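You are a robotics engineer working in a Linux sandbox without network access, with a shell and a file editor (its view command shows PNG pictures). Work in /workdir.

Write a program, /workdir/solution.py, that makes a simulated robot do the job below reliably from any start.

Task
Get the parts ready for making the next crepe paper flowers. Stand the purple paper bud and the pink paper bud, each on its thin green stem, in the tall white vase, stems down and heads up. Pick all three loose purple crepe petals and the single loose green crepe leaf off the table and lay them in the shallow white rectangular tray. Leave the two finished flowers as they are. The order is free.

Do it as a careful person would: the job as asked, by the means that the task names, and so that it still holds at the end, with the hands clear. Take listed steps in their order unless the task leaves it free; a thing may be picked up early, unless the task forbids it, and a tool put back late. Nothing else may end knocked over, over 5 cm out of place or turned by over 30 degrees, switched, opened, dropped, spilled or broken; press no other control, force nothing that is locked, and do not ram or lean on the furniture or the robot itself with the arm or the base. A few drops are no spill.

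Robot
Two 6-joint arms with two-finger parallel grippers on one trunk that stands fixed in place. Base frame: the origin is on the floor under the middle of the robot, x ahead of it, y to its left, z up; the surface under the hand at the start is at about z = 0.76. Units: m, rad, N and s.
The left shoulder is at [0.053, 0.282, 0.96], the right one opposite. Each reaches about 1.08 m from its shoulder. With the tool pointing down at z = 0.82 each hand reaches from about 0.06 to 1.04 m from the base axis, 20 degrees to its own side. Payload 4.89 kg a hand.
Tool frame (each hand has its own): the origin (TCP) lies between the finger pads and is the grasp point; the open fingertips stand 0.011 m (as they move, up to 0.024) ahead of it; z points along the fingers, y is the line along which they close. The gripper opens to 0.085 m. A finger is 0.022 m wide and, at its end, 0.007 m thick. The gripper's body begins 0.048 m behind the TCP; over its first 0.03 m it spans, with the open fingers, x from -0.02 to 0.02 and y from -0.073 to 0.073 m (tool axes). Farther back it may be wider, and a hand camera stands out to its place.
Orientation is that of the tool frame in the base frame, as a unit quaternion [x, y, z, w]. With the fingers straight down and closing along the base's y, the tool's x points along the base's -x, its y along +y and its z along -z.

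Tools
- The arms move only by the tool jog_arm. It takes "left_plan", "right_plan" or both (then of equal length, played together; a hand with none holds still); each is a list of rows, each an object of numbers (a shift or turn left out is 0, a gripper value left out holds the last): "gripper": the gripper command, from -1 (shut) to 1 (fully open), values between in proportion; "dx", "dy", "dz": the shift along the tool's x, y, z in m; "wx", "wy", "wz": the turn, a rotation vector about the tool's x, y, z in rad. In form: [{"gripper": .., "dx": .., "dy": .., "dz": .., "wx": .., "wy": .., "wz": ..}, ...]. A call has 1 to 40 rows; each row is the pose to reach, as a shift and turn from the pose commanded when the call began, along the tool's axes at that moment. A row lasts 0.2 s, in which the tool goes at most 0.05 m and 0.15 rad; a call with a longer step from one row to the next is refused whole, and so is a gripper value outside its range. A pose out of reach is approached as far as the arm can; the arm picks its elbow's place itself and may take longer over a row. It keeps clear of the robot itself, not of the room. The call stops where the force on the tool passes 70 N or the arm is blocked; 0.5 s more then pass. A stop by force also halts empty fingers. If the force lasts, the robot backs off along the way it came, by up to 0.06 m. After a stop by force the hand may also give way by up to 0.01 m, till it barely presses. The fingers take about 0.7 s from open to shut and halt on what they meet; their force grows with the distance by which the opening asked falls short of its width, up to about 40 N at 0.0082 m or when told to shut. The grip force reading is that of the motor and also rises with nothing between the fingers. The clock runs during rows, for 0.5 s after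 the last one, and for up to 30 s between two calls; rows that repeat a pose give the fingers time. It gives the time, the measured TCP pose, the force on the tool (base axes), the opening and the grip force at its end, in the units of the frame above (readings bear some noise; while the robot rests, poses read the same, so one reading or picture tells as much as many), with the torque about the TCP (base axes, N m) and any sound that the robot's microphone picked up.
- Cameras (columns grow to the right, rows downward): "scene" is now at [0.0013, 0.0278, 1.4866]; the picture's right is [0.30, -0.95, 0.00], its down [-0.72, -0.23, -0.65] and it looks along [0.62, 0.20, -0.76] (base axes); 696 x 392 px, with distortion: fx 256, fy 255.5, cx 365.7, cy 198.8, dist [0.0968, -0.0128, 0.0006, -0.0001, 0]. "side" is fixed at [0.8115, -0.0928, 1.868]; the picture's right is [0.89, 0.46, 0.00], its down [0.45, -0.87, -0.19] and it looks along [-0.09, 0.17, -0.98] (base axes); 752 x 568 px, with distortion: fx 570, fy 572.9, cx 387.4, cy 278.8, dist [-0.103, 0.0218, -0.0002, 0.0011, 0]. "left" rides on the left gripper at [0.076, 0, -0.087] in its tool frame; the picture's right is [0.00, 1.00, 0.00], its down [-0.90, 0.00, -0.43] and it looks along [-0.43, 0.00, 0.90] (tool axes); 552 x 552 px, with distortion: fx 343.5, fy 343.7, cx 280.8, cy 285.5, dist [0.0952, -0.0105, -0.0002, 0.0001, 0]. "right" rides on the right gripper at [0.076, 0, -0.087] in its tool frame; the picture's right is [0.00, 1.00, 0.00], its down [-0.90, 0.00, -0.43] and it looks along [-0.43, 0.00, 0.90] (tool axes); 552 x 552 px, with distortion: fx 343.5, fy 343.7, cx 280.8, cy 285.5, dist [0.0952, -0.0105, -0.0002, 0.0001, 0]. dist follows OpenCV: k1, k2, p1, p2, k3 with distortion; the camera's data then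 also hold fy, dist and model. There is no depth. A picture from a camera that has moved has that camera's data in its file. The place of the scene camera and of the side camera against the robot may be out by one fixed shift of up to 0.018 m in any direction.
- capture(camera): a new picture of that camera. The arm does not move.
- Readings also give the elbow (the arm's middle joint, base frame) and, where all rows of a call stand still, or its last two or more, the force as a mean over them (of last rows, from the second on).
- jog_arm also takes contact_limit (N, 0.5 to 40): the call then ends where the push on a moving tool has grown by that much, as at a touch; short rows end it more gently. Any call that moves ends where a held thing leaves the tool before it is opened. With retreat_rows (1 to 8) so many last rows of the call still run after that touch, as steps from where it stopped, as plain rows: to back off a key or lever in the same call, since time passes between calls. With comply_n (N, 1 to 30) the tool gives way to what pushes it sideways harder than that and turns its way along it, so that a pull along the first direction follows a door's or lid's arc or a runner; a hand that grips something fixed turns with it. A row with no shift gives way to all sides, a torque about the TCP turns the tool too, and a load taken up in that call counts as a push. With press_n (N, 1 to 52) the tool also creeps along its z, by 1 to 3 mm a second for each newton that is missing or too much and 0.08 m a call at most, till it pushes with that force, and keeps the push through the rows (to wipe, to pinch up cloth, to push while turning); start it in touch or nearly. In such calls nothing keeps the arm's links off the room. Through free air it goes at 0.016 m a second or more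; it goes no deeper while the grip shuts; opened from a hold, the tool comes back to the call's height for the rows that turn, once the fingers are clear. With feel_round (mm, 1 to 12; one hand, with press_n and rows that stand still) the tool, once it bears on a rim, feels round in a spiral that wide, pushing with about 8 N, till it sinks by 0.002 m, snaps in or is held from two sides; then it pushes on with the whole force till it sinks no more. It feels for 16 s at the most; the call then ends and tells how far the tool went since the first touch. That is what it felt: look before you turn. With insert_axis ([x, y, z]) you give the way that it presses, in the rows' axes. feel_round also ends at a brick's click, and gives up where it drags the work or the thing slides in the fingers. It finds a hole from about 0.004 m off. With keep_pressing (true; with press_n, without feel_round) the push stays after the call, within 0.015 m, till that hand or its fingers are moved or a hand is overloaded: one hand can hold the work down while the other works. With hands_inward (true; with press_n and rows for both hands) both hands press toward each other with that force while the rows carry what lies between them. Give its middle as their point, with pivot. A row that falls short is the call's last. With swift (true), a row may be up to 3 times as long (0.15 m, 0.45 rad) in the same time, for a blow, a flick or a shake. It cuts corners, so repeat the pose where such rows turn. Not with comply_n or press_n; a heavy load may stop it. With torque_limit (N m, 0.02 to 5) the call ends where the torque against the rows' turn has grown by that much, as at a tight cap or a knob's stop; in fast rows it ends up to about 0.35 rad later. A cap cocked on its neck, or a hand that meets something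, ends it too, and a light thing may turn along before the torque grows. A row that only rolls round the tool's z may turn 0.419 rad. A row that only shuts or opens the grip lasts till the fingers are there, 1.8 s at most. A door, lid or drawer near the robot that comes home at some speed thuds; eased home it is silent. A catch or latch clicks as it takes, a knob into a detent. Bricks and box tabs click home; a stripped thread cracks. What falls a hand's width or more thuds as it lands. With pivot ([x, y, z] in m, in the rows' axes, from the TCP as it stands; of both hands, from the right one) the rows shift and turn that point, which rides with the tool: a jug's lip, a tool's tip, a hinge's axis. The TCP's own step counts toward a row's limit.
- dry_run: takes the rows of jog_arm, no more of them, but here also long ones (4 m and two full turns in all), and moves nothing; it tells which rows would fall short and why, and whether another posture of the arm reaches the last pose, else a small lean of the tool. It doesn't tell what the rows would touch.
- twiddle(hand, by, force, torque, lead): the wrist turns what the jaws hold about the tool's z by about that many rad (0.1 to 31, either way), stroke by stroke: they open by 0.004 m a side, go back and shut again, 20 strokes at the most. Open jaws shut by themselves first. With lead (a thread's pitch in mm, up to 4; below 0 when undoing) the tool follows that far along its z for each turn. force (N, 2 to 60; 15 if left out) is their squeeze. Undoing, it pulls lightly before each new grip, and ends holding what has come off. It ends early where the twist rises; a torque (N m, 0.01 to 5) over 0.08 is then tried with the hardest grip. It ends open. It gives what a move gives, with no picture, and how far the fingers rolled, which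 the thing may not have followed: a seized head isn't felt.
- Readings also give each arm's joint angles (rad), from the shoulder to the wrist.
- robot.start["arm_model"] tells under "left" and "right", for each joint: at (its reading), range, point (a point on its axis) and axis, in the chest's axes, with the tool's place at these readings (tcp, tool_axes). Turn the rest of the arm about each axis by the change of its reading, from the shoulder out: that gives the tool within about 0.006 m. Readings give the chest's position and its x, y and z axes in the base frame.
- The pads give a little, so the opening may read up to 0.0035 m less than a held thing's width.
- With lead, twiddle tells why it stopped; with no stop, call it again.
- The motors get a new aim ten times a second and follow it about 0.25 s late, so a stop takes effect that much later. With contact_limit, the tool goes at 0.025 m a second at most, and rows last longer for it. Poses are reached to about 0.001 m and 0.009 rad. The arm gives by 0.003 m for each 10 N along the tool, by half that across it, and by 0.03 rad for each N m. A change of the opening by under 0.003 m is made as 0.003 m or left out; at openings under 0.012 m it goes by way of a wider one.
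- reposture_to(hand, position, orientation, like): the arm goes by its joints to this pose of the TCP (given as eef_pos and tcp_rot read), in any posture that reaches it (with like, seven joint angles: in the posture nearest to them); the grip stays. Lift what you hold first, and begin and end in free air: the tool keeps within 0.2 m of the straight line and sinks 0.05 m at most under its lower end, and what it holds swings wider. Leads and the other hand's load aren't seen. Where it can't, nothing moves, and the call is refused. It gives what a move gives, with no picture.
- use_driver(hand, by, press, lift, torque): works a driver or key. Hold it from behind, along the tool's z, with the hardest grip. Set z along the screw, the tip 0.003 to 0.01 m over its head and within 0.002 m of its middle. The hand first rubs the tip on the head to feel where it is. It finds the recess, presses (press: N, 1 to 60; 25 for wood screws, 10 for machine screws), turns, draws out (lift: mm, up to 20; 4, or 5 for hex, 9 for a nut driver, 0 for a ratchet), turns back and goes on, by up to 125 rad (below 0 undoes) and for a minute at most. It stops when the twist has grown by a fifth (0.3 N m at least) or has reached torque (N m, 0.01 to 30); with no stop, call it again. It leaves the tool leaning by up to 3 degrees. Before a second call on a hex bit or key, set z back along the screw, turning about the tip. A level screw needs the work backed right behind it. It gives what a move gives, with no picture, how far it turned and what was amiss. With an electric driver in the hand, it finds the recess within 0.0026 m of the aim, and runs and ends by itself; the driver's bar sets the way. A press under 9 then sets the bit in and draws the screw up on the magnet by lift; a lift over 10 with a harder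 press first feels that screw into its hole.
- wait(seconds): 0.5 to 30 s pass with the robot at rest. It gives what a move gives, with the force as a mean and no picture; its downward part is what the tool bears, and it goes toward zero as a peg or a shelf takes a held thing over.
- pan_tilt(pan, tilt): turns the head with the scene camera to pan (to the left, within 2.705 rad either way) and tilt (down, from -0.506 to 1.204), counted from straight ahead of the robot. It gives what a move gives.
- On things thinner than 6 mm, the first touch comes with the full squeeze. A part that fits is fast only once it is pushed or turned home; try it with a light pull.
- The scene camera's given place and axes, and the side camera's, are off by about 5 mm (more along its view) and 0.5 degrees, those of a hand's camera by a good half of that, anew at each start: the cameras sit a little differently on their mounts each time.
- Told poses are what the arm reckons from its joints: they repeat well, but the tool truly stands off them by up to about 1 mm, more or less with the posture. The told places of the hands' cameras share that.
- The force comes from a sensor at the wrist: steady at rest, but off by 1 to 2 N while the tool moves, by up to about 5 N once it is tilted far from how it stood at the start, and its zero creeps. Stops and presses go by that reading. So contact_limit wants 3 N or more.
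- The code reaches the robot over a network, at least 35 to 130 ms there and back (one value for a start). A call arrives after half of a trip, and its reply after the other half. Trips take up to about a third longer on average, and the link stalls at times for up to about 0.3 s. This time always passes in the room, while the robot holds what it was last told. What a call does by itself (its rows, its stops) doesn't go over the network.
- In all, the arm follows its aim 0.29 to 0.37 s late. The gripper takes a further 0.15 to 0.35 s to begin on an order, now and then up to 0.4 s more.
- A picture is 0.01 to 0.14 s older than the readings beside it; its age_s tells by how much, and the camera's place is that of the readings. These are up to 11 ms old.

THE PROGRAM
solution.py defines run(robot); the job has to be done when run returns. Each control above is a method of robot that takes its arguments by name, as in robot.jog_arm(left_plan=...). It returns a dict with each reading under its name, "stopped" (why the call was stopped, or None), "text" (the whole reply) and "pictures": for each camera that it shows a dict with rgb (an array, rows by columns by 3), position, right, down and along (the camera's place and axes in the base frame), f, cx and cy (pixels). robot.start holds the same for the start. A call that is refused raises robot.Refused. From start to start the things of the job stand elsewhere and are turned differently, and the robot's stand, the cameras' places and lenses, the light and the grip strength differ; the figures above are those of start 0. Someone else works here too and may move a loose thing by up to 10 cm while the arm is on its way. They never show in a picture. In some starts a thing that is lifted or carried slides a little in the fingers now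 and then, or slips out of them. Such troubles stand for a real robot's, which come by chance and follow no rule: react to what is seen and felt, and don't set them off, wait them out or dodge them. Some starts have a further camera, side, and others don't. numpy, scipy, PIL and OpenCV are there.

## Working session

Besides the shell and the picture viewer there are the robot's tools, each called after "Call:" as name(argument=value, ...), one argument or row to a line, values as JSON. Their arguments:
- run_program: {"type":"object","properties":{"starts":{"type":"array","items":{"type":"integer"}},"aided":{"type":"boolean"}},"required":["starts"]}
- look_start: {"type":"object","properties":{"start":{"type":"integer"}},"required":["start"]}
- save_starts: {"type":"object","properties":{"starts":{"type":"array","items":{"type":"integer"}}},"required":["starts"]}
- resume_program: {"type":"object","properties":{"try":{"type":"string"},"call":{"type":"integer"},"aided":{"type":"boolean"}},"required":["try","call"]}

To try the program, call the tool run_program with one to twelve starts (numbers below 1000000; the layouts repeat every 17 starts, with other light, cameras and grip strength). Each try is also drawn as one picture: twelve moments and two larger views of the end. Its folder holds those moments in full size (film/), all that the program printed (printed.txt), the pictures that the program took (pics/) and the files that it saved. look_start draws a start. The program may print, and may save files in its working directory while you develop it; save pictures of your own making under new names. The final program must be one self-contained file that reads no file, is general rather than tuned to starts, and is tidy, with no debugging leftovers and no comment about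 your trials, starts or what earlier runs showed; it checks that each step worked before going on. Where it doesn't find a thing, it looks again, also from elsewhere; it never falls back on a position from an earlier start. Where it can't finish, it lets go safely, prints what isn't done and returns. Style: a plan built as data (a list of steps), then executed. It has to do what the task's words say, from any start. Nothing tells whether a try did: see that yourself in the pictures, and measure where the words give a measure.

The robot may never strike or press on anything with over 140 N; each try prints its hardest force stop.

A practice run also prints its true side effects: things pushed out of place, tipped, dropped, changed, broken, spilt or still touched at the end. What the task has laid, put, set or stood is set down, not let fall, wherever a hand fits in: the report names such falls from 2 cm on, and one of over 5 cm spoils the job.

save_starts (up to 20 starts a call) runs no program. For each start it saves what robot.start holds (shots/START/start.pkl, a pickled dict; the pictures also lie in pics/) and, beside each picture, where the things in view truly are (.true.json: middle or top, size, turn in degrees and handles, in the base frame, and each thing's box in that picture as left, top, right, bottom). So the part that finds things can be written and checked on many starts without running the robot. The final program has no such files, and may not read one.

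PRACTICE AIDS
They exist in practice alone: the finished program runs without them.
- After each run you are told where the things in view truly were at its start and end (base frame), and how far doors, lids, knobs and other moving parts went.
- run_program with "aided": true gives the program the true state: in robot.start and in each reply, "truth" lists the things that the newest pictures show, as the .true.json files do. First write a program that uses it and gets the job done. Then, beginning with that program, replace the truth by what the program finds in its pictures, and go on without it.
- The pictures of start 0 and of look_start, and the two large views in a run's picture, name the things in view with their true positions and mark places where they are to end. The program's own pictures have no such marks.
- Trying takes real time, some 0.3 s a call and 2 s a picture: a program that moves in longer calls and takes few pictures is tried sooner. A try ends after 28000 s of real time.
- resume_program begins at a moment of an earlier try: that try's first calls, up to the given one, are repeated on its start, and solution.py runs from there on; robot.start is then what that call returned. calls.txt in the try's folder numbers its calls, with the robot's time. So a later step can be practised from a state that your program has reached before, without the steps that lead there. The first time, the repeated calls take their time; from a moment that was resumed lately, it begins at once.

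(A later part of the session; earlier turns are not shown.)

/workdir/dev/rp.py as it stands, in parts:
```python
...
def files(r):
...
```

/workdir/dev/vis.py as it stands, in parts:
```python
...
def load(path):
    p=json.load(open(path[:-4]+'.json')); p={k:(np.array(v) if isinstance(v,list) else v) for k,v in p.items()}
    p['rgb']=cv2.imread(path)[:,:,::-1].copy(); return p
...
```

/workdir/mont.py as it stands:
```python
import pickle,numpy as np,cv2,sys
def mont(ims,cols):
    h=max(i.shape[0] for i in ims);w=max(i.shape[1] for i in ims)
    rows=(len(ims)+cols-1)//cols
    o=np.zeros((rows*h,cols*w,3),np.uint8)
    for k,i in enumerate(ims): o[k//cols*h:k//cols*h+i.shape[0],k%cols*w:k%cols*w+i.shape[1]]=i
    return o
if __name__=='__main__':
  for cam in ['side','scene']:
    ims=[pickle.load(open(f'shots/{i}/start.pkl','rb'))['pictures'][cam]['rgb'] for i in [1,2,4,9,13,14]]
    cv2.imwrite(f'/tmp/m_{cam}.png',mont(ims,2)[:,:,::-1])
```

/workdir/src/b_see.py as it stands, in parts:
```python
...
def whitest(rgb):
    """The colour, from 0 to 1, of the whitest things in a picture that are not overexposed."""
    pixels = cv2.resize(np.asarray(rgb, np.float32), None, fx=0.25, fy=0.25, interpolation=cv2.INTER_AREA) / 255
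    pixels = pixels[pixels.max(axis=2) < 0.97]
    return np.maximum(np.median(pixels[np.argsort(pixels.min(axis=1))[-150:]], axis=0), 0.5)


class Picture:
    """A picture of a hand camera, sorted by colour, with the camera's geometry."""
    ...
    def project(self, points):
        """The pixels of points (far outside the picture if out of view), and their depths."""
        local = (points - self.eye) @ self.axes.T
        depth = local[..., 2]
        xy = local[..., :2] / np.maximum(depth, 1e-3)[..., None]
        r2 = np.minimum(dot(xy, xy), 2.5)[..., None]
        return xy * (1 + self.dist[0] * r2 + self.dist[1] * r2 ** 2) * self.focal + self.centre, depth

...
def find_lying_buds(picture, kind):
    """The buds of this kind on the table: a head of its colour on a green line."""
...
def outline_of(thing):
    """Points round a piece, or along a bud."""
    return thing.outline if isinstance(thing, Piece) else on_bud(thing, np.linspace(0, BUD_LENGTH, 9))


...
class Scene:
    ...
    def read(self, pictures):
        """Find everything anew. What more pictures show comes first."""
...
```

```bash
cd /workdir && sed -n 1,340p src/d_job.py
```

```text
# ---------------------------------------------------------------- choosing grasps

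def fingertips(tool, opening):
    """The outer corners of the fingertips."""
    corners = grid(either_way(FINGER_HALF), either_way(opening / 2 + FINGER_THICKNESS), [finger_reach(opening)])
    return placed(tool, corners)


def on_table(point, x, z, opening):
    """The tool pose whose fingertips just touch the table, with the fingers' line through a point."""
    tool = pose(point, x, z)
    return backed_off(tool, (fingertips(tool, opening)[:, 2].min() - TABLE) / tool[2, 2])


def bearing_on(spot, x, z):
    """The tool pose in which the lowest part of the fingertips bears on a spot."""
    tool = pose(spot, x, z)
    tips = fingertips(tool, FINGERS_TOGETHER)
    return shifted(tool, spot - tips[tips[:, 2] < tips[:, 2].min() + 0.001].mean(axis=0))


def plan_pinch(rig, hand, kind, piece, clutter, deeper=0.0, need=0.004):
    """The pose in which upright fingers stand astride an end of a piece; None if there is no room."""
    poses, costs = [], []
    for (rank, (end, bite)), turn in product(enumerate(PAPERS[kind].bites.items()), either_way(0, 0.12, 0.25)):
        inward = end * piece.axis
        x = turned(inward, UP, turn)
        pinch = end_of(piece, inward) + (bite + deeper) * inward
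        poses.append(on_table(pinch - FINGER_HALF * x, x, -UP, AROUND_TIP))
        costs.append(5 * abs(turn) + 2 * rank)
    k = cheapest(np.array(costs), rig.room_to_approach(hand, np.array(poses), AROUND_TIP, clutter), need)
    return None if k is None else poses[k]


def moved_by(piece, shift):
    return piece._replace(middle=piece.middle + shift, outline=piece.outline + shift)


def plan_slide(rig, hand, kind, piece, clutter):
    """Where the fingertips bear on a piece, and the shift that takes it to where it can be pinched."""
    def room_at(poses):
        return rig.room_to_approach(hand, poses, FINGERS_TOGETHER, clutter)

    def edge_room(shift):
        return clutter.room(balls(piece.outline + shift, 0.004))

    sizes = np.array([piece.length * piece.axis, piece.width * np.cross(UP, piece.axis)])
    offsets = grid(either_way(0, 0.22), either_way(0, 0.22)) @ sizes
    leans = [(0, 0)] + [lean for far in either_way(0.2, 0.4, 0.6) for lean in ((far, 0), (0, far))]
    poses, costs = [], []
    for offset, x, (ahead, aside) in product(offsets, heading(bearing(piece.axis) + compass(12)), leans):
        poses.append(bearing_on(piece.middle + offset, x, ahead * x + aside * np.cross(UP, x) - UP))
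        costs.append(15 * norm(offset) + 1.2 * abs(ahead) + 1.5 * abs(aside))
    at_start = room_at(np.array(poses))
    poses, costs, at_start = (np.array(values)[at_start > 0.002] for values in (poses, costs, at_start))
    for far in (0.04, 0.06, 0.08, 0.11, 0.14) if len(poses) else ():
        options = []
        for shift in far * heading(compass(16)):
            if max(np.mean(edge_room(part * shift) < 0) for part in (0.33, 0.66, 1)) > np.mean(edge_room(0) < 0):
                continue
            if plan_pinch(rig, hand, kind, moved_by(piece, shift), clutter, need=0.014) is None:
                continue
            on_the_way = [rig.room(hand, shifted(poses, part * shift), FINGERS_TOGETHER, clutter, alone=True)
                          for part in (0.25, 0.5, 0.75)]
            room = np.min([at_start, *on_the_way, room_at(shifted(poses, shift))], axis=0)
            k = cheapest(costs + 0.1 * rig.twist(hand, poses), room, 0.002)
            if k is not None:
                gain = 60 * min(room[k], 0.014) + 10 * min(edge_room(shift).min(), 0.05)
                options.append((costs[k] - gain, poses[k], shift))
        if options:
            return min(options, key=lambda option: option[0])[1:]
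    raise Failed("there is no room to take the piece or to slide it clear")


def plan_laying(rig, hand, tray, count):
    """The pose in which the held piece rests in the tray, beside so many others of its kind."""
    kind, swing = rig.loads[hand]
    paper = PAPERS[kind]
    spot = tray.middle + paper.shifts[count % len(paper.shifts)] * heading(tray.yaw)
    leans = np.vstack([np.zeros(3), 0.22 * heading(compass(4))])
    poses, costs = [], []
    for (rank, turn), flip, lean in product(enumerate(paper.turns), (0, np.pi), leans):
        axis, x = heading(tray.yaw + turn + flip), heading(tray.yaw + turn + flip + swing)
        pinch = spot - (paper.middle - FINGER_HALF) * axis
        poses.append(shifted(on_table(pinch - FINGER_HALF * x, x, lean - UP, 0.0), (TRAY_FLOOR + 0.004) * UP))
        costs.append(abs(np.cos(turn) - np.cos(paper.turns[0])) + 0.05 * rank + 6 * norm(lean))
    poses = np.array(poses)
    turning = angle_between(poses[:, :3, 0], rig.pose(hand)[:3, 0])
    room = rig.room_to_approach(hand, poses, OFF_TIP)
    k = cheapest(np.array(costs) + 0.1 * rig.twist(hand, poses) + 0.2 * turning, room, 0.005)
    if k is None:
        raise Failed("there is no room for the hand at the tray")
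    return poses[k]


def plan_way_in(rig, hand, hover):
    """The pose beside the tray from which a piece is carried in, so low that it cannot fall far."""
    starts = shifted(np.repeat(hover[None], 12, axis=0), 0.15 * heading(compass(12)))
    on_the_way = (backed_off(starts, APPROACH), starts, (starts + hover) / 2)
    room = np.min([rig.room(hand, poses) for poses in on_the_way], axis=0)
    k = cheapest(10 * span(origin(starts) - origin(rig.pose(hand))), room, 0.012)
    return hover if k is None else starts[k]


def plan_tucking(rig, hand, tray, tip, clutter):
    """Two poses between which the fingertips, just above the rim, push the jutting end of a piece into the tray."""
    inward = unit(level(tray.middle - tip))
    line = at_height(tip, TABLE + TRAY_HEIGHT + FINGER_REACH + 0.0015) + np.outer(np.arange(-0.025, 0.1, 0.002), inward)
    ends = line[[0, np.argmax(beyond_rim(tray, line) < -0.012)]]
    choices = np.array([pose(ends, turned(inward, UP, turn), -UP) for turn in (0, np.pi, *either_way(np.pi / 2))])
    room = rig.room_to_approach(hand, choices.reshape(-1, 4, 4), FINGERS_TOGETHER, clutter).reshape(-1, 2).min(axis=1)
    k = cheapest(np.array([0, 0, 1, 1]) + 0.1 * rig.twist(hand, choices[:, 0]), room, 0.001)
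    return None if k is None else choices[k]


def plan_stem_grasp(rig, bud, clutter):
    """The hand to take a bud, and the pose in which its fingertips stand astride the stem, the camera toward its end.

    The other hand has to reach the vase. Leaning fingers close higher up, so the stem must lie high enough there.
    """
    choices = grid([0.118, 0.1, 0.08, 0.06], either_way(0, 0.09, 0.18, 0.225, 0.27, 0.32), either_way(0, 0.25))
    axis = unit(level(bud.axis))
    poses = np.array([on_table(on_bud(bud, along), -axis, turned(np.tan(pitch) * axis - UP, axis, roll), AROUND_STEM)
                      for along, roll, pitch in choices])
    tip_height = (AROUND_STEM / 2 + FINGER_THICKNESS) * np.abs(np.sin(choices[:, 1]))
    under_stem = on_bud(bud, choices[:, 0])[:, 2] - TABLE - tip_height
    costs = np.abs(choices - choices[0]) @ [10, 4, 5] + 600 * np.maximum(0.004 - under_stem, 0)
    hands = [hand for hand in HANDS if plan_insertion(rig, OTHER[hand], HIGH_GRIP)] or HANDS
    costs = [costs + 2 * span(middle_of(bud) - rig.arms[hand].base) for hand in hands]
    room = [rig.room_to_approach(hand, poses, AROUND_STEM, clutter) for hand in hands]
    k = cheapest(np.ravel(costs), np.ravel(room), 0.004)
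    if k is None:
        raise Failed("neither hand gets at the stem")
    return hands[k // len(poses)], poses[k % len(poses)]


LOW_GRIP, HIGH_GRIP = grip_at(0.11, 0.0, 0.012), grip_at(0.17, np.pi / 4, 0.016)


def holding(grip, bud, facing):
    """The tool pose that holds a bud so, with the fingers pointing this way round its stem."""
    return pose(bud.end, facing, bud.axis) @ np.linalg.inv(pose(grip.end, UP, grip.axis))


def grip_seen(tool, bud):
    """A bud in the frame of the tool that holds it, midway between the fingers."""
    end, axis = bud_in(np.linalg.inv(tool), bud)
    return Bud(end * [1, 0, 1], unit(axis * [1, 0, 1]))


def plan_handover(rig, giver, new_grip):
    """The pose in which one hand offers its bud upright, and the way that the other hand faces to take it."""
    taker, grip = OTHER[giver], rig.loads[giver].grip
    places = grid([0.62, 0.55, 0.69], either_way(0, 0.08, 0.16), TABLE + np.array([0.29, 0.25, 0.34]))
    facings = {hand: heading(-SIDE[hand] * 0.96) for hand in HANDS}
    offers = holding(grip, Bud(places, UP), facings[giver])
    takes = holding(new_grip, Bud(places, UP), facings[taker])
    room = np.min([rig.room(hand, backed_off(poses, back), WIDE, slack=0.05, alone=True)
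                   for hand, poses in ((giver, offers), (taker, takes)) for back in (0, 0.13)], axis=0)
    nearest = np.minimum(span(places - rig.scene.vase), span(places - rig.scene.tray.middle))
    k = cheapest(2 * norm(places - places[0]) - 5 * np.minimum(nearest, 0.18), room, 0.02)
    if k is None:
        raise Failed("there is no room to pass the bud from hand to hand")
    return offers[k], facings[taker]


def sunk_in_vase(grip, vase, facing, side):
    """The bud leaning a little to one side, as deep in the vase as the fingers' room in the mouth allows."""
    axis = unit(UP + 0.04 * facing + 0.07 * side * np.cross(UP, facing))
    mouth = vase + VASE_HEIGHT * UP
    depths, aheads = grid(VASE_HEIGHT - VASE_FLOOR - np.arange(0.002, 0.12, 0.002), np.arange(0, 0.009, 0.001)).T
    ends = mouth + np.outer(aheads, facing) - np.outer(depths, axis)
    rim = placed(np.linalg.inv(holding(grip, Bud(ends, axis), facing)), mouth + VASE_MOUTH * heading(compass(72)))
    rim[..., :2] = np.abs(rim[..., :2])
    room = norm(np.maximum(rim - [FINGER_HALF, OFF_STEM / 2 + FINGER_THICKNESS, FINGER_REACH], 0)).min(axis=1)
    return Bud(ends[np.argmax(depths + 10 * np.minimum(room, 0.0045) + 0.1 * np.minimum(room, 0.01))], axis)


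def over_vase(bud, depth):
    """A bud that stands in the vase, drawn out along its stem till its end is so far below the rim."""
    return Bud(on_bud(bud, (TABLE + VASE_HEIGHT - depth - bud.end[2]) / bud.axis[2]), bud.axis)


def side_views(facing, side):
    """Lines of sight across a held bud, the best one first."""
    turns, slopes, distances = grid(either_way(*np.arange(24) * 0.13), (0.7, 0.5, 0.95, 1.3), (0.5, 0.42, 0.34)).T
    sights = unit(heading(bearing(facing) - side * (1.5 + turns)) - np.outer(slopes, UP))
    return (distances[:, None] * sights)[np.abs(sights @ np.cross(UP, facing)) > 0.5]


def plan_insertion(rig, hand, grip):
    """The way to face and the side to lean to, away from a bud that is in the vase already; None if out of reach."""
    scene, options = rig.scene, []
    straight = bearing(scene.vase - rig.arms[hand].base)
    for turn, side in product(either_way(0, 0.25, 0.5, 0.75, 1.0), (1, -1)):
        facing = heading(straight + turn)
        bud = sunk_in_vase(grip, scene.vase, facing, side)
        low, high = holding(grip, bud, facing), holding(grip, over_vase(bud, -0.025), facing)
        stand_off = shifted(high, -0.14 * facing)
        links, to_limits = rig.arms[hand].links(np.array([low, backed_off(low, APPROACH), high, stand_off]))
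        if to_limits.min() < SPARE_REACH or scene.room(links).min() < 0.02:
            continue
        own = np.vstack([hand_balls(OFF_STEM), load_balls(Load("purple bud", grip))])
        own = np.vstack([balls_in(tool, own) for tool in (low, shifted(low, 0.04 * UP))])
        gap = min([np.min(norm(own[:, :3] - scene.vase - head) - own[:, 3]) - HEAD_RADIUS
                   for head in scene.heads.values()] + [0.008])
        options.append((abs(turn + 0.3 * SIDE[hand]) - 80 * gap, facing, side))
    return min(options, key=lambda option: option[0])[1:] if options else None


# ---------------------------------------------------------------- the job

class Job:
    """The steps of the plan. Each looks before it acts, checks what it did, and raises Failed if that is amiss."""

    def __init__(self, robot):
        self.scene = Scene()
        self.rig = Rig(robot, self.scene)
        self.laid, self.covered = Counter(), Counter()
        self.troubles = []
        self.surveyed = False

    # Finding things

    def survey(self, wanted=None):
        """Look over the table, and from further places till the vase, the tray and a wanted thing are found."""
        scene, rig = self.scene, self.rig
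        pictures = [rig.look_down(hand, np.array([[x, y, TABLE]]), 0.55) for hand, x, y in SURVEY]
        scene.read(pictures)
        for hand, x, y in SEARCH:
            if scene.vase is not None and scene.tray is not None and (wanted is None or scene.shows(wanted)):
                break
            rig.park(OTHER[hand])
            pictures.append(rig.look_down(hand, np.array([[x, y, TABLE]]), 0.48))
            scene.read(pictures)
        if scene.vase is None or scene.tray is None:
            raise Failed("the vase and the tray are not both to be seen")
        self.surveyed = True

    def true_up_camera(self, hand):
        """Find how far a camera sits off its told place: the tray seems to shift when the hand turns round."""
        if self.scene.tray is None:
            self.survey()
        self.surveyed = False
        self.rig.park(OTHER[hand])
        middles, axes = [], []
        for roll in (-1.5, 1.5):
            self.look_at_tray(hand, 0.36, [roll])
            middles.append(self.scene.tray.middle[:2])
            axes.append(self.rig.pose(hand)[:2, :2])
        error = np.linalg.solve(axes[0] - axes[1], middles[1] - middles[0])
        if norm(error) > 0.013:
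            raise Failed("the tray did not stay in its place")
        self.rig.camera_errors[hand][:2] += error

    def look_for(self, kind):
        if not (self.surveyed and self.scene.shows(kind)):
            self.survey(kind)
        if not self.scene.shows(kind):
            raise Missing(f"no loose {kind} is to be seen")

    def next_loose(self, kind):
        loose = self.scene.loose[kind]
        thing = loose.pop(int(np.argmin([self.tries_at(thing) for thing in loose])))
        self.troubles.append(middle_of(thing))
        return thing

    def tries_at(self, thing):
        return sum(span(place - middle_of(thing)) < 0.03 for place in self.troubles)

    def find_again(self, picture, kind, thing, within):
        def distance(found):
            return span(middle_of(found) - middle_of(thing))

        nearest = min(self.scene.loose_in(picture, kind), key=distance, default=None)
        return nearest if nearest is not None and distance(nearest) < within else None

    def look_closer(self, hand, kind, thing):
        """A loose thing as it lies now, and what is round it."""
        targets = outline_of(thing)[::len(outline_of(thing)) // 8]
        picture = self.rig.look_down(hand, targets, 0.38, either_way(0, 1.2, 2.2))
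        self.scene.follow_vase(picture)
        thing = self.find_again(picture, kind, thing, MOVED_AT_MOST)
        if thing is None:
            raise Failed(f"the {kind} is no longer where it was")
        own = thing.outline if kind in PAPERS else outline_of(thing)[:, None] + 0.005 * heading(compass(4))
        return thing, Clutter(picture, self.scene.tray, own.reshape(-1, 3))

    def land(self, hand, tool):
        """Bring the fingertips down on the table."""
        self.rig.move(hand, backed_off(tool, 0.016))
        below = backed_off(tool, -0.008)
        if self.rig.feel(hand, below) > 0.0125 and self.rig.feel(hand, below) > 0.016:
            raise Failed("the fingers met something above the table")

    def lift(self, hand):
        self.rig.move(hand, backed_off(self.rig.pose(hand), APPROACH), pace=0.02)

    # Petals and the leaf

    def lay_in_tray(self, kind):
        self.look_for(kind)
        piece = self.next_loose(kind)
        hands = sorted(HANDS, key=lambda hand: span(piece.middle - self.rig.arms[hand].base))
        hand = hands[int(self.tries_at(piece) % 3 == 0)]
        self.rig.park(OTHER[hand])
        self.take_piece(hand, kind, piece)
        try:
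            self.lay_piece(hand, kind)
        except Failed as trouble:
            self.draw_back(hand)
            if self.rig.loads[hand]:
                raise
            print(f"{kind}: {trouble}")
        self.check_tray(kind, self.tuck_in(hand))

    def take_piece(self, hand, kind, piece):
        """Pinch a piece and lift it. The bite is deeper after a miss, and where the piece lies arched."""
        rig, misses = self.rig, self.tries_at(piece) - 1
        for _ in range(LOOKS):
            piece, clutter = self.look_closer(hand, kind, piece)
            deeper = 0.003 * min(misses, 4) + 0.4 * max(0.92 * PAPERS[kind].width - piece.width, 0.0)
            tool, shift = plan_pinch(rig, hand, kind, piece, clutter, deeper), None
            if tool is None:
                tool, shift = plan_slide(rig, hand, kind, piece, clutter)
            rig.travel(hand, backed_off(tool, APPROACH), AROUND_TIP if shift is None else FINGERS_TOGETHER)
            if not lies_still(rig.see(hand), kind, piece):
                continue
            self.land(hand, tool)
            if shift is None:
                return self.pinch(hand, kind)
            self.slide(hand, shift)
            piece = moved_by(piece, shift)
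        raise Failed(f"the {kind} does not come to lie where it can be taken")

    def slide(self, hand, shift):
        start = self.rig.pose(hand)
        self.rig.move(hand, shifted(start, shift), pace=0.01, press_n=PRESS, insert_axis=(-start[2, :3]).tolist())
        self.lift(hand)
```

```bash
cd /workdir && sed -n 340,660p src/d_job.py; cat build.sh
```

```text
    def pinch(self, hand, kind):
        rig = self.rig
        rig.set_jaws(hand, 0.0, stages=2, press_n=PRESS)
        rig.move(hand, backed_off(rig.pose(hand), 0.018), pace=0.0045, contact_limit=SNAG)
        rig.loads[hand] = Load(kind, 0.0)
        self.lift(hand)
        self.check_piece(hand)

    def piece_swung(self, hand, picture):
        """By how much the held piece has turned since it was last seen; None if it is gone."""
        kind, before = self.rig.loads[hand]
        swing = find_held_piece(picture, kind, self.rig.pose(hand), before)
        if swing is None:
            return None
        self.rig.loads[hand] = Load(kind, swing)
        return abs(swing - before)

    def check_piece(self, hand):
        swung = self.piece_swung(hand, self.rig.see(hand))
        if swung is None:
            raise Failed(f"the {self.rig.loads[hand].kind} is not between the fingers")
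        return swung

    def look_at_tray(self, hand, distance=0.42, rolls=(0.0,), aside=0.0):
        picture = self.rig.look_down(hand, tray_rim(self.scene.tray)[0][::4], distance, rolls, aside)
        tray = find_tray([picture], self.scene.tray)
        if tray is None:
            raise Failed("the tray is no longer where it was")
        self.scene.tray = tray
        self.scene.follow_vase(picture)
        return picture

    def lay_piece(self, hand, kind):
        """Carry the held piece in low over the rim and set it down. If the tray has moved, look past the piece."""
        rig, scene, tray_confirmed = self.rig, self.scene, False
        for _ in range(2 * LOOKS):
            tool = plan_laying(rig, hand, scene.tray, self.laid[kind])
            rig.travel(hand, plan_way_in(rig, hand, backed_off(tool, HOVER)))
            if self.check_piece(hand) > 0.15:
                continue
            stopped = rig.follow(hand, between(rig.pose(hand), backed_off(tool, HOVER), 0.025))
            picture = rig.see(hand)
            swung = self.piece_swung(hand, picture)
            if stopped or swung is None:
                return self.let_go(hand, OFF_TIP)
            if not (tray_confirmed or tray_stays(picture, scene.tray)):
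                rim = tray_rim(scene.tray)[0]
                self.look_at_tray(hand, 0.48, aside=-0.42 * np.copysign(1, rig.loads[hand].grip))
                tray_confirmed = span(tray_rim(scene.tray)[0] - rim).max() < 0.006
            elif swung < (0.45 if self.laid[kind] else 0.2):
                return self.set_down(hand, tool, OFF_TIP)
        raise Failed(f"the {kind} does not come to hang over its place in the tray")

    def tuck_in(self, hand):
        """Push in whatever juts out over the rim. Returns the last picture of the tray."""
        rig, picture = self.rig, self.look_at_tray(hand)
        for _ in range(PUSHES):
            tray = self.scene.tray
            tip = find_overhang(picture, tray)
            stroke = None if tip is None else plan_tucking(rig, hand, tray, tip, Clutter(picture, tray))
            if stroke is None:
                break
            rig.travel(hand, backed_off(stroke[0], HOVER), FINGERS_TOGETHER)
            if rig.feel(hand, stroke[0]) < 0.003:
                rig.feel(hand, stroke[1])
            self.let_go(hand, OFF_TIP)
            picture = self.look_at_tray(hand)
        return picture

    def check_tray(self, kind, picture):
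        """More of the tray must be covered in the colour of this kind than before."""
        paper, tray = PAPERS[kind], self.scene.tray
        floor = tray.middle + grid(steps(0.11, 0.002), steps(0.11, 0.002), [2 * TRAY_FLOOR])
        covered = picture.sample(picture.masks[paper.colour], floor[beyond_rim(tray, floor) < 0]).sum() * 0.002 ** 2
        if covered < self.covered[kind] + 0.15 * paper.area:
            raise Failed(f"the {kind} is not to be seen in the tray")
        self.covered[kind] = covered
        self.laid[kind] += 1

    def set_down(self, hand, tool, opening):
        """Lower a load till it is down or the hand touches, let go, and draw back."""
        rig = self.rig
        rig.move(hand, backed_off(tool, 0.02))
        if rig.feel(hand, tool) > 0.003:
            rig.move(hand, backed_off(rig.pose(hand), 0.003))
        self.let_go(hand, opening)

    def let_go(self, hand, opening):
        self.rig.set_jaws(hand, opening)
        self.rig.loads[hand] = None
        self.lift(hand)

    # Buds

    def stand_in_vase(self, kind):
        rig = self.rig
        self.look_for(kind)
        if kind in self.scene.heads:
            return
        hand = self.take_bud(kind, self.next_loose(kind))
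        for _ in range(LOOKS):
            hand = self.pass_bud(hand)
            if held_at(rig.loads[hand].grip) > 0.14 and self.insert_bud(hand):
                return self.check_vase(kind)
        raise Failed(f"the {kind} does not stay in a grip that lets it reach the bottom of the vase")

    def take_bud(self, kind, bud):
        """Pick a bud up by its stem. Returns the hand that holds it."""
        rig = self.rig
        hand, _ = plan_stem_grasp(rig, bud, None)
        for _ in range(LOOKS):
            rig.park(OTHER[hand])
            bud, clutter = self.look_closer(hand, kind, bud)
            hand, tool = plan_stem_grasp(rig, bud, clutter)
            rig.park(OTHER[hand])
            rig.travel(hand, backed_off(tool, APPROACH), WIDE)
            closer = self.find_again(rig.see(hand), kind, bud, 0.012)
            if closer is None:
                continue
            along = held_at(grip_seen(tool, bud))
            tool = shifted(tool, level(on_bud(closer, along) - on_bud(bud, along)))
            rig.set_jaws(hand, AROUND_STEM)
            self.land(hand, tool)
            rig.set_jaws(hand, 0.0)
            rig.loads[hand] = Load(kind, grip_seen(rig.pose(hand), closer))
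            self.check_stem(hand)
            self.lift(hand)
            self.check_stem(hand)
            return hand
        raise Failed(f"the {kind} does not stay where it was seen")

    def holds_stem(self, hand):
        return 1.3 * STEM_RADIUS < self.rig.opening(hand) < 5 * STEM_RADIUS

    def check_stem(self, hand):
        if not self.holds_stem(hand):
            raise Failed(f"the {hand} hand has no stem between its fingers")

    def measure_grip(self, hand, picture):
        """The bud in a hand, as the other hand's camera shows it."""
        self.check_stem(hand)
        (kind, expected), tool = self.rig.loads[hand], self.rig.pose(hand)
        grip = find_held_bud(picture, kind, tool, expected)
        if grip is None:
            raise Failed(f"the {kind} is not to be seen in the {hand} hand")
        self.rig.loads[hand] = Load(kind, grip)
        return bud_in(tool, grip)

    def pass_bud(self, giver):
        """Pass the bud on: from low on its stem to just below its head, or back. Returns the hand that holds it."""
        rig, taker = self.rig, OTHER[giver]
        rig.park(taker)
        for _ in range(LOOKS):
            kind, grip = rig.loads[giver]
            new_grip = HIGH_GRIP if held_at(grip) < 0.135 else LOW_GRIP
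            offer, facing = plan_handover(rig, giver, new_grip)
            rig.travel(giver, offer)
            rig.travel(taker, backed_off(holding(new_grip, bud_in(offer, grip), facing), 0.13), WIDE)
            bud = self.measure_grip(giver, rig.see(taker))
            take = holding(new_grip, bud, facing)
            if bud.axis[2] > 0.97 and rig.arms[taker].links(take[None])[1][0] > 0:
                break
            rig.park(taker)
        else:
            raise Failed("the bud does not stay upright in the fingers")
        rig.move(taker, backed_off(take, 0.08), 0.035)
        rig.move(taker, backed_off(take, 0.03))
        if rig.feel(taker, take) > 0.005 and rig.feel(taker, take) > 0.005:
            raise Failed("the hands met before the stem was between the fingers")
        rig.set_jaws(taker, 0.0)
        self.check_stem(taker)
        rig.set_jaws(giver, 0.03)
        rig.loads[giver], rig.loads[taker] = None, Load(kind, new_grip)
        rig.move(giver, backed_off(rig.pose(giver), 0.13))
        self.check_stem(taker)
        return taker

    def insert_bud(self, hand):
        """Lower the held bud into the vase and let go. False if it is held too low on its stem for that."""
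        rig, scene, watcher = self.rig, self.scene, OTHER[hand]
        for _ in range(LOOKS):
            rig.park(watcher)
            way = plan_insertion(rig, hand, rig.loads[hand].grip)
            if way is None:
                raise Failed(f"the {hand} hand does not reach over the vase")
            facing, side = way

            def tool_at(depth=None):
                grip = rig.loads[hand].grip
                bud = sunk_in_vase(grip, scene.vase, facing, side)
                return holding(grip, bud if depth is None else over_vase(bud, depth), facing)

            rig.travel(hand, shifted(tool_at(-0.025), -0.14 * facing))
            from_behind = rig.see(hand)
            if not self.vase_stays([from_behind]):
                continue
            rig.move(hand, tool_at(-0.025))
            head = on_bud(bud_in(rig.pose(hand), rig.loads[hand].grip), HEAD_MIDDLE + steps(0.012, 0.012))
            from_aside = rig.look(watcher, np.vstack([head, scene.vase + 0.1 * UP]),
                                  side_views(facing, SIDE[watcher]), either_way(0, 0.6))
            self.measure_grip(hand, from_aside)
            if not (self.vase_stays([from_aside]) and self.vase_stays([from_behind, from_aside])):
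                continue
            if sunk_in_vase(rig.loads[hand].grip, scene.vase, facing, side).end[2] > TABLE + VASE_FLOOR + 0.026:
                return False
            rig.move(hand, tool_at(-0.015))
            left_to_go = rig.feel(hand, tool_at(0.05))
            bud = self.measure_grip(hand, rig.see(watcher))
            if left_to_go > 0.01 or span(over_vase(bud, 0.0).end - scene.vase) > VASE_MOUTH:
                rig.move(hand, tool_at(-0.025))
                continue
            rig.move(hand, tool_at(0.12), pace=0.015)
            if rig.feel(hand, tool_at()) > 0.008:
                rig.feel(hand, tool_at())
            self.check_stem(hand)
            self.let_go(hand, OFF_STEM)
            rig.set_jaws(hand, WIDE)
            return True
        raise Failed("the stem does not find the mouth of the vase")

    def vase_stays(self, pictures):
        """Find the vase in new pictures. False if it has to be approached anew."""
        before, found = self.scene.vase, find_vase(pictures, self.scene.vase)
        if found is None:
            return len(pictures) == 1
        self.scene.vase = found
        return span(found - before) < 0.02

    def check_vase(self, kind):
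        self.scene.read_heads([self.rig.see(hand) for hand in HANDS], [kind, *self.scene.heads])
        if kind not in self.scene.heads:
            raise Failed(f"the head of the {kind} is not to be seen over the vase")

    # Trying, and getting clear after a failure

    def attempt(self, step):
        for _ in range(TRIES_PER_STEP):
            try:
                getattr(self, step.action)(step.thing)
                return True
            except (Failed, self.rig.robot.Refused) as trouble:
                print(f"{step.thing}: {trouble}")
                if isinstance(trouble, Missing):
                    break
                self.surveyed = False
                self.get_clear()
        return False

    def get_clear(self):
        """Set down whatever the hands still hold, and bring them up and away."""
        for action in (self.draw_back, self.put_back, self.rig.park):
            for hand in sorted(HANDS, key=lambda hand: self.rig.loads[hand] is not None):
                try:
                    action(hand)
                except (Failed, self.rig.robot.Refused) as trouble:
                    print(f"{hand} hand: {trouble}")

    def draw_back(self, hand):
        rig, load = self.rig, self.rig.loads[hand]
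        if load and load.kind in BUDS and not self.holds_stem(hand):
            rig.loads[hand] = load = None
        if load is None and rig.opening(hand) < 2.5 * HEAD_RADIUS:
            rig.set_jaws(hand, rig.opening(hand) + 0.009)
        tool = rig.pose(hand)
        if tool[2, 3] < TABLE + APPROACH or (load is None and rig.room_in_passing(hand, tool[None])[0] < 0.01):
            self.lift(hand)
        if load and load.kind in PAPERS and self.piece_swung(hand, rig.see(hand)) is None:
            rig.set_jaws(hand, OFF_TIP)
            rig.loads[hand] = None

    def put_back(self, hand):
        """Lay a load on a bare part of the table."""
        rig, load = self.rig, self.rig.loads[hand]
        if load is None:
            return
        rig.park(OTHER[hand])
        middle = np.array([0.64, 0.1 * SIDE[hand], TABLE])
        clutter = Clutter(rig.look_down(hand, middle[None], 0.56), self.scene.tray)
        choices = grid(steps(0.12, 0.04), steps(0.24, 0.04), compass(8))
        spots, axes = middle + level(choices), heading(choices[:, 2])
        if load.kind in PAPERS:
            poses = pose(spots + (FINGER_REACH + 0.003) * UP, axes, -UP)
        else:
            poses = holding(load.grip, Bud(spots - axes * BUD_LENGTH / 2 + HEAD_RADIUS * UP, axes), -UP)
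        room = rig.room_to_approach(hand, poses, WIDE, clutter)
        k = cheapest(3 * span(choices) + 0.2 * rig.twist(hand, poses), room, 0.015)
        if k is None:
            raise Failed(f"there is no bare place for the {load.kind}")
        rig.travel(hand, backed_off(poses[k], APPROACH))
        self.set_down(hand, poses[k], OFF_TIP)

    def left_to_do(self, failed):
        """The steps that do not hold, by a fresh look at the whole table."""
        try:
            self.survey()
        except (Failed, self.rig.robot.Refused) as trouble:
            print(trouble)
            return failed
        counts = Counter(failed) | Counter({step: len(self.scene.loose[step.thing]) for step in PLAN})
        return list(counts.elements())


def run(robot):
    job, to_do = Job(robot), PLAN
    for step in PREPARATION:
        job.attempt(step)
    for _ in range(ROUNDS):
        to_do = job.left_to_do([step for step in to_do if not job.attempt(step)])
        if not to_do:
            break
    job.get_clear()
    for step in to_do:
        print(f"Not done: {step.action.replace('_', ' ')}: {step.thing}")
    if not to_do:
        print("The petals and the leaf lie in the tray, and both buds stand in the vase.")
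#!/bin/bash
cd /workdir
cat src/a_head.py src/b_see.py src/c_move.py src/d_job.py > dev/sol.py
if [ "$1" = final ]; then cp dev/sol.py solution.py; else cat dev/sol.py dev/log.py $1 > solution.py; fi
```

```bash
cd /workdir && cat dev/rp.py; cat dev/t_cast.py; ls runs | tail -12; ls runs/029_start301 | head; ls runs/029_start301/pics | head -20
```

```text
"""rp.py RUN cols scale calls... -> montage of the pictures of those logged calls"""
import sys,glob,re,os,cv2,numpy as np
sys.path[:0]=['/workdir','/workdir/dev']
from vis import load
def rundir(r):
    return r if os.path.isdir(r) else sorted(glob.glob('/workdir/runs/'+r+'*'))[0]
def files(r):
    d=rundir(r)
    fs=sorted((f for f in glob.glob(d+'/pics/*.png') if '/000_' not in f),key=lambda f:int(os.path.basename(f).split('_')[0]))
    out={};gap={'left':.085,'right':.085};k=0
    for l in open(d+'/log.txt'):
        m=re.match(r'\s+#(\d+) (left|right) .* gap ([\d.]+)',l)
        if m: gap[m[2]]=float(m[3])
        m=re.match(r'\s+#(\d+) capture (\w+)',l)
        if m and k<len(fs): out[int(m[1])]=(fs[k],gap[m[2]]); k+=1
    return out
def picture(S,r,c):
    f,g=files(r)[c]; d=load(f); p=S.Picture(d,g,np.zeros((0,4))); p.rgb=d['rgb']; return p
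if __name__=='__main__':
    from mont import mont
    F=files(sys.argv[1]); sc=float(sys.argv[3]); ims=[]
    for c in sys.argv[4:]:
        i=cv2.resize(cv2.imread(F[int(c)][0]),None,fx=sc,fy=sc,interpolation=cv2.INTER_AREA)
        cv2.putText(i,c+' '+os.path.basename(F[int(c)][0])[:-4],(3,14),0,0.5,(0,255,255),1); ims.append(i)
    cv2.imwrite('/tmp/m.png',mont(ims,int(sys.argv[2])))
import sys,glob,re,cv2,pickle; sys.path[:0]=['/workdir','/workdir/dev']
import rp, numpy as np, sol as S
from multiprocessing import Pool
def one(a):
    d,k,b=a; t=open(d+'/log.txt').read(); F=rp.files(d)
    m=list(re.finditer(r'>> survey',t))[1]; cs=[int(c) for c in re.findall(r'#(\d+) capture',t[m.end():])[:4]]
    v=np.array(re.findall(r'find_vase \[([^\]]*)\]',t[m.end():])[0].split(),float)
    tr=np.array(re.findall(r'find_tray Tray\(middle=array\(\[([^\]]*)\]',t[m.end():])[0].split(','),float)
    P=[]; cast=lambda im:np.clip(im*np.array([k,1,1/k])*b,0,255).astype(np.uint8)
    W={h:max((S.whitest(cast(rp.load(F[c][0])['rgb'])) for c in F if c<=cs[-1] and h in F[c][0].split('/')[-1]),key=min) for h in S.HANDS}
    for c in cs:
        D=rp.load(F[c][0]); D['rgb']=cast(D['rgb'])*.92/W['left' if 'left' in F[c][0].split('/')[-1] else 'right']; P.append(S.Picture(D,.085,np.zeros((0,4))))
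    sc=S.Scene(); sc.read(P); s=''
    if sc.vase is None or S.span(sc.vase-v)>.01: s+='V'
    if sc.tray is None or S.span(sc.tray.middle-tr)>.01: s+='T'
    for kind,n,c in (('petal',3,'p'),('leaf',1,'l'),('purple bud',1,'u'),('pink bud',1,'k')):
        if len(sc.loose[kind])!=n: s+=c+str(len(sc.loose[kind]))
    return s or '.'
if __name__=='__main__':
    ds=sorted(glob.glob('/workdir/runs/029*'))+sorted(glob.glob('/workdir/runs/028*'))+sorted(glob.glob('/workdir/runs/024*'))[2:7]
    print('          ',' '.join('%5s'%d[-3:] for d in ds))
    with Pool(2) as pool:
        for k,b in ((.85,1),(.92,1),(1,1),(1.05,1),(1.1,1),(1.16,1),(1,.7),(1,1.3)):
            print('%.2f %.2f '%(k,b),' '.join('%5s'%s for s in pool.map(one,[(d,k,b) for d in ds])),flush=True)
028_start183
028_start184
028_start185
029_start300
029_start301
029_start302
029_start303
029_start304
029_start305
029_start306
029_start307
029_start308
calls.txt
film
film.png
log.txt
pics
printed.txt
solution.py
000_left.json
000_left.png
000_right.json
000_right.png
000_scene.json
000_scene.png
000_side.json
000_side.png
002_left.json
002_left.png
004_right.json
004_right.png
007_left.json
007_left.png
009_right.json
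009_right.png
013_left.json
013_left.png
017_left.json
017_left.png
```

```bash
cd /workdir && cat > dev/t_false.py <<'E'
import sys,glob,re,cv2; sys.path[:0]=['/workdir','/workdir/dev']
import rp, numpy as np, sol as S
from mont import mont
d='/workdir/runs/029_start301'
t=open(d+'/log.txt').read(); F=rp.files(d)
m=list(re.finditer(r'>> survey',t))[1]; cs=[int(c) for c in re.findall(r'#(\d+) capture',t[m.end():])[:4]]
W={h:max((S.whitest(rp.load(F[c][0])['rgb']) for c in F if c<=cs[-1] and h in F[c][0].split('/')[-1]),key=min) for h in S.HANDS}
print(W)
ims=[]
for c in cs:
    D=rp.load(F[c][0]); raw=D['rgb'].copy(); D['rgb']=D['rgb']*.92/W['left' if 'left' in F[c][0].split('/')[-1] else 'right']; p=S.Picture(D,.085,np.zeros((0,4)))
    im=np.ascontiguousarray(raw[...,::-1])
    for kind in S.BUDS:
        for b in S.find_lying_buds(p,kind):
            print(c,kind,b)
            px=p.project(S.outline_of(b))[0].astype(int)
            cv2.line(im,tuple(px[0]),tuple(px[-1]),(0,255,255),1)
    ims.append(im)
cv2.imwrite('/tmp/m.png',mont(ims,2))
E
python dev/t_false.py
```

```text
{'left': array([0.8979167 , 0.95134807, 0.9553922 ], dtype=float32), 'right': array([0.9427696 , 0.953799  , 0.92083335], dtype=float32)}
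22 purple bud Bud(end=array([0.88072592, 0.20194603, 0.76216716]), axis=array([ 0.03306769, -0.99861231,  0.04098765]))
22 purple bud Bud(end=array([0.92925284, 0.12208216, 0.76222976]), axis=array([-0.02513177,  0.99885541,  0.04069719]))
22 pink bud Bud(end=array([0.92761314, 0.21597961, 0.76218424]), axis=array([-0.01132514, -0.99909872,  0.0409084 ]))
24 purple bud Bud(end=array([0.87112612, 0.19630382, 0.76248301]), axis=array([ 0.03566278, -0.99858208,  0.03952198]))
24 pink bud Bud(end=array([0.91830509, 0.20148555, 0.76249722]), axis=array([-0.01162929, -0.99915363,  0.03945605]))
26 purple bud Bud(end=array([0.87755974, 0.20014411, 0.76219795]), axis=array([ 0.0407845 , -0.99833277,  0.04084479]))
26 pink bud Bud(end=array([0.9250345 , 0.20540562, 0.7622092 ]), axis=array([-0.00843951, -0.99913199,  0.04079258]))
28 purple bud Bud(end=array([0.87551219, 0.19629764, 0.76250103]), axis=array([ 0.02700122, -0.99885712,  0.03943837]))
28 pink bud Bud(end=array([0.92255082, 0.20117262, 0.76250973]), axis=array([-0.02310715, -0.99895638,  0.03939803]))
```

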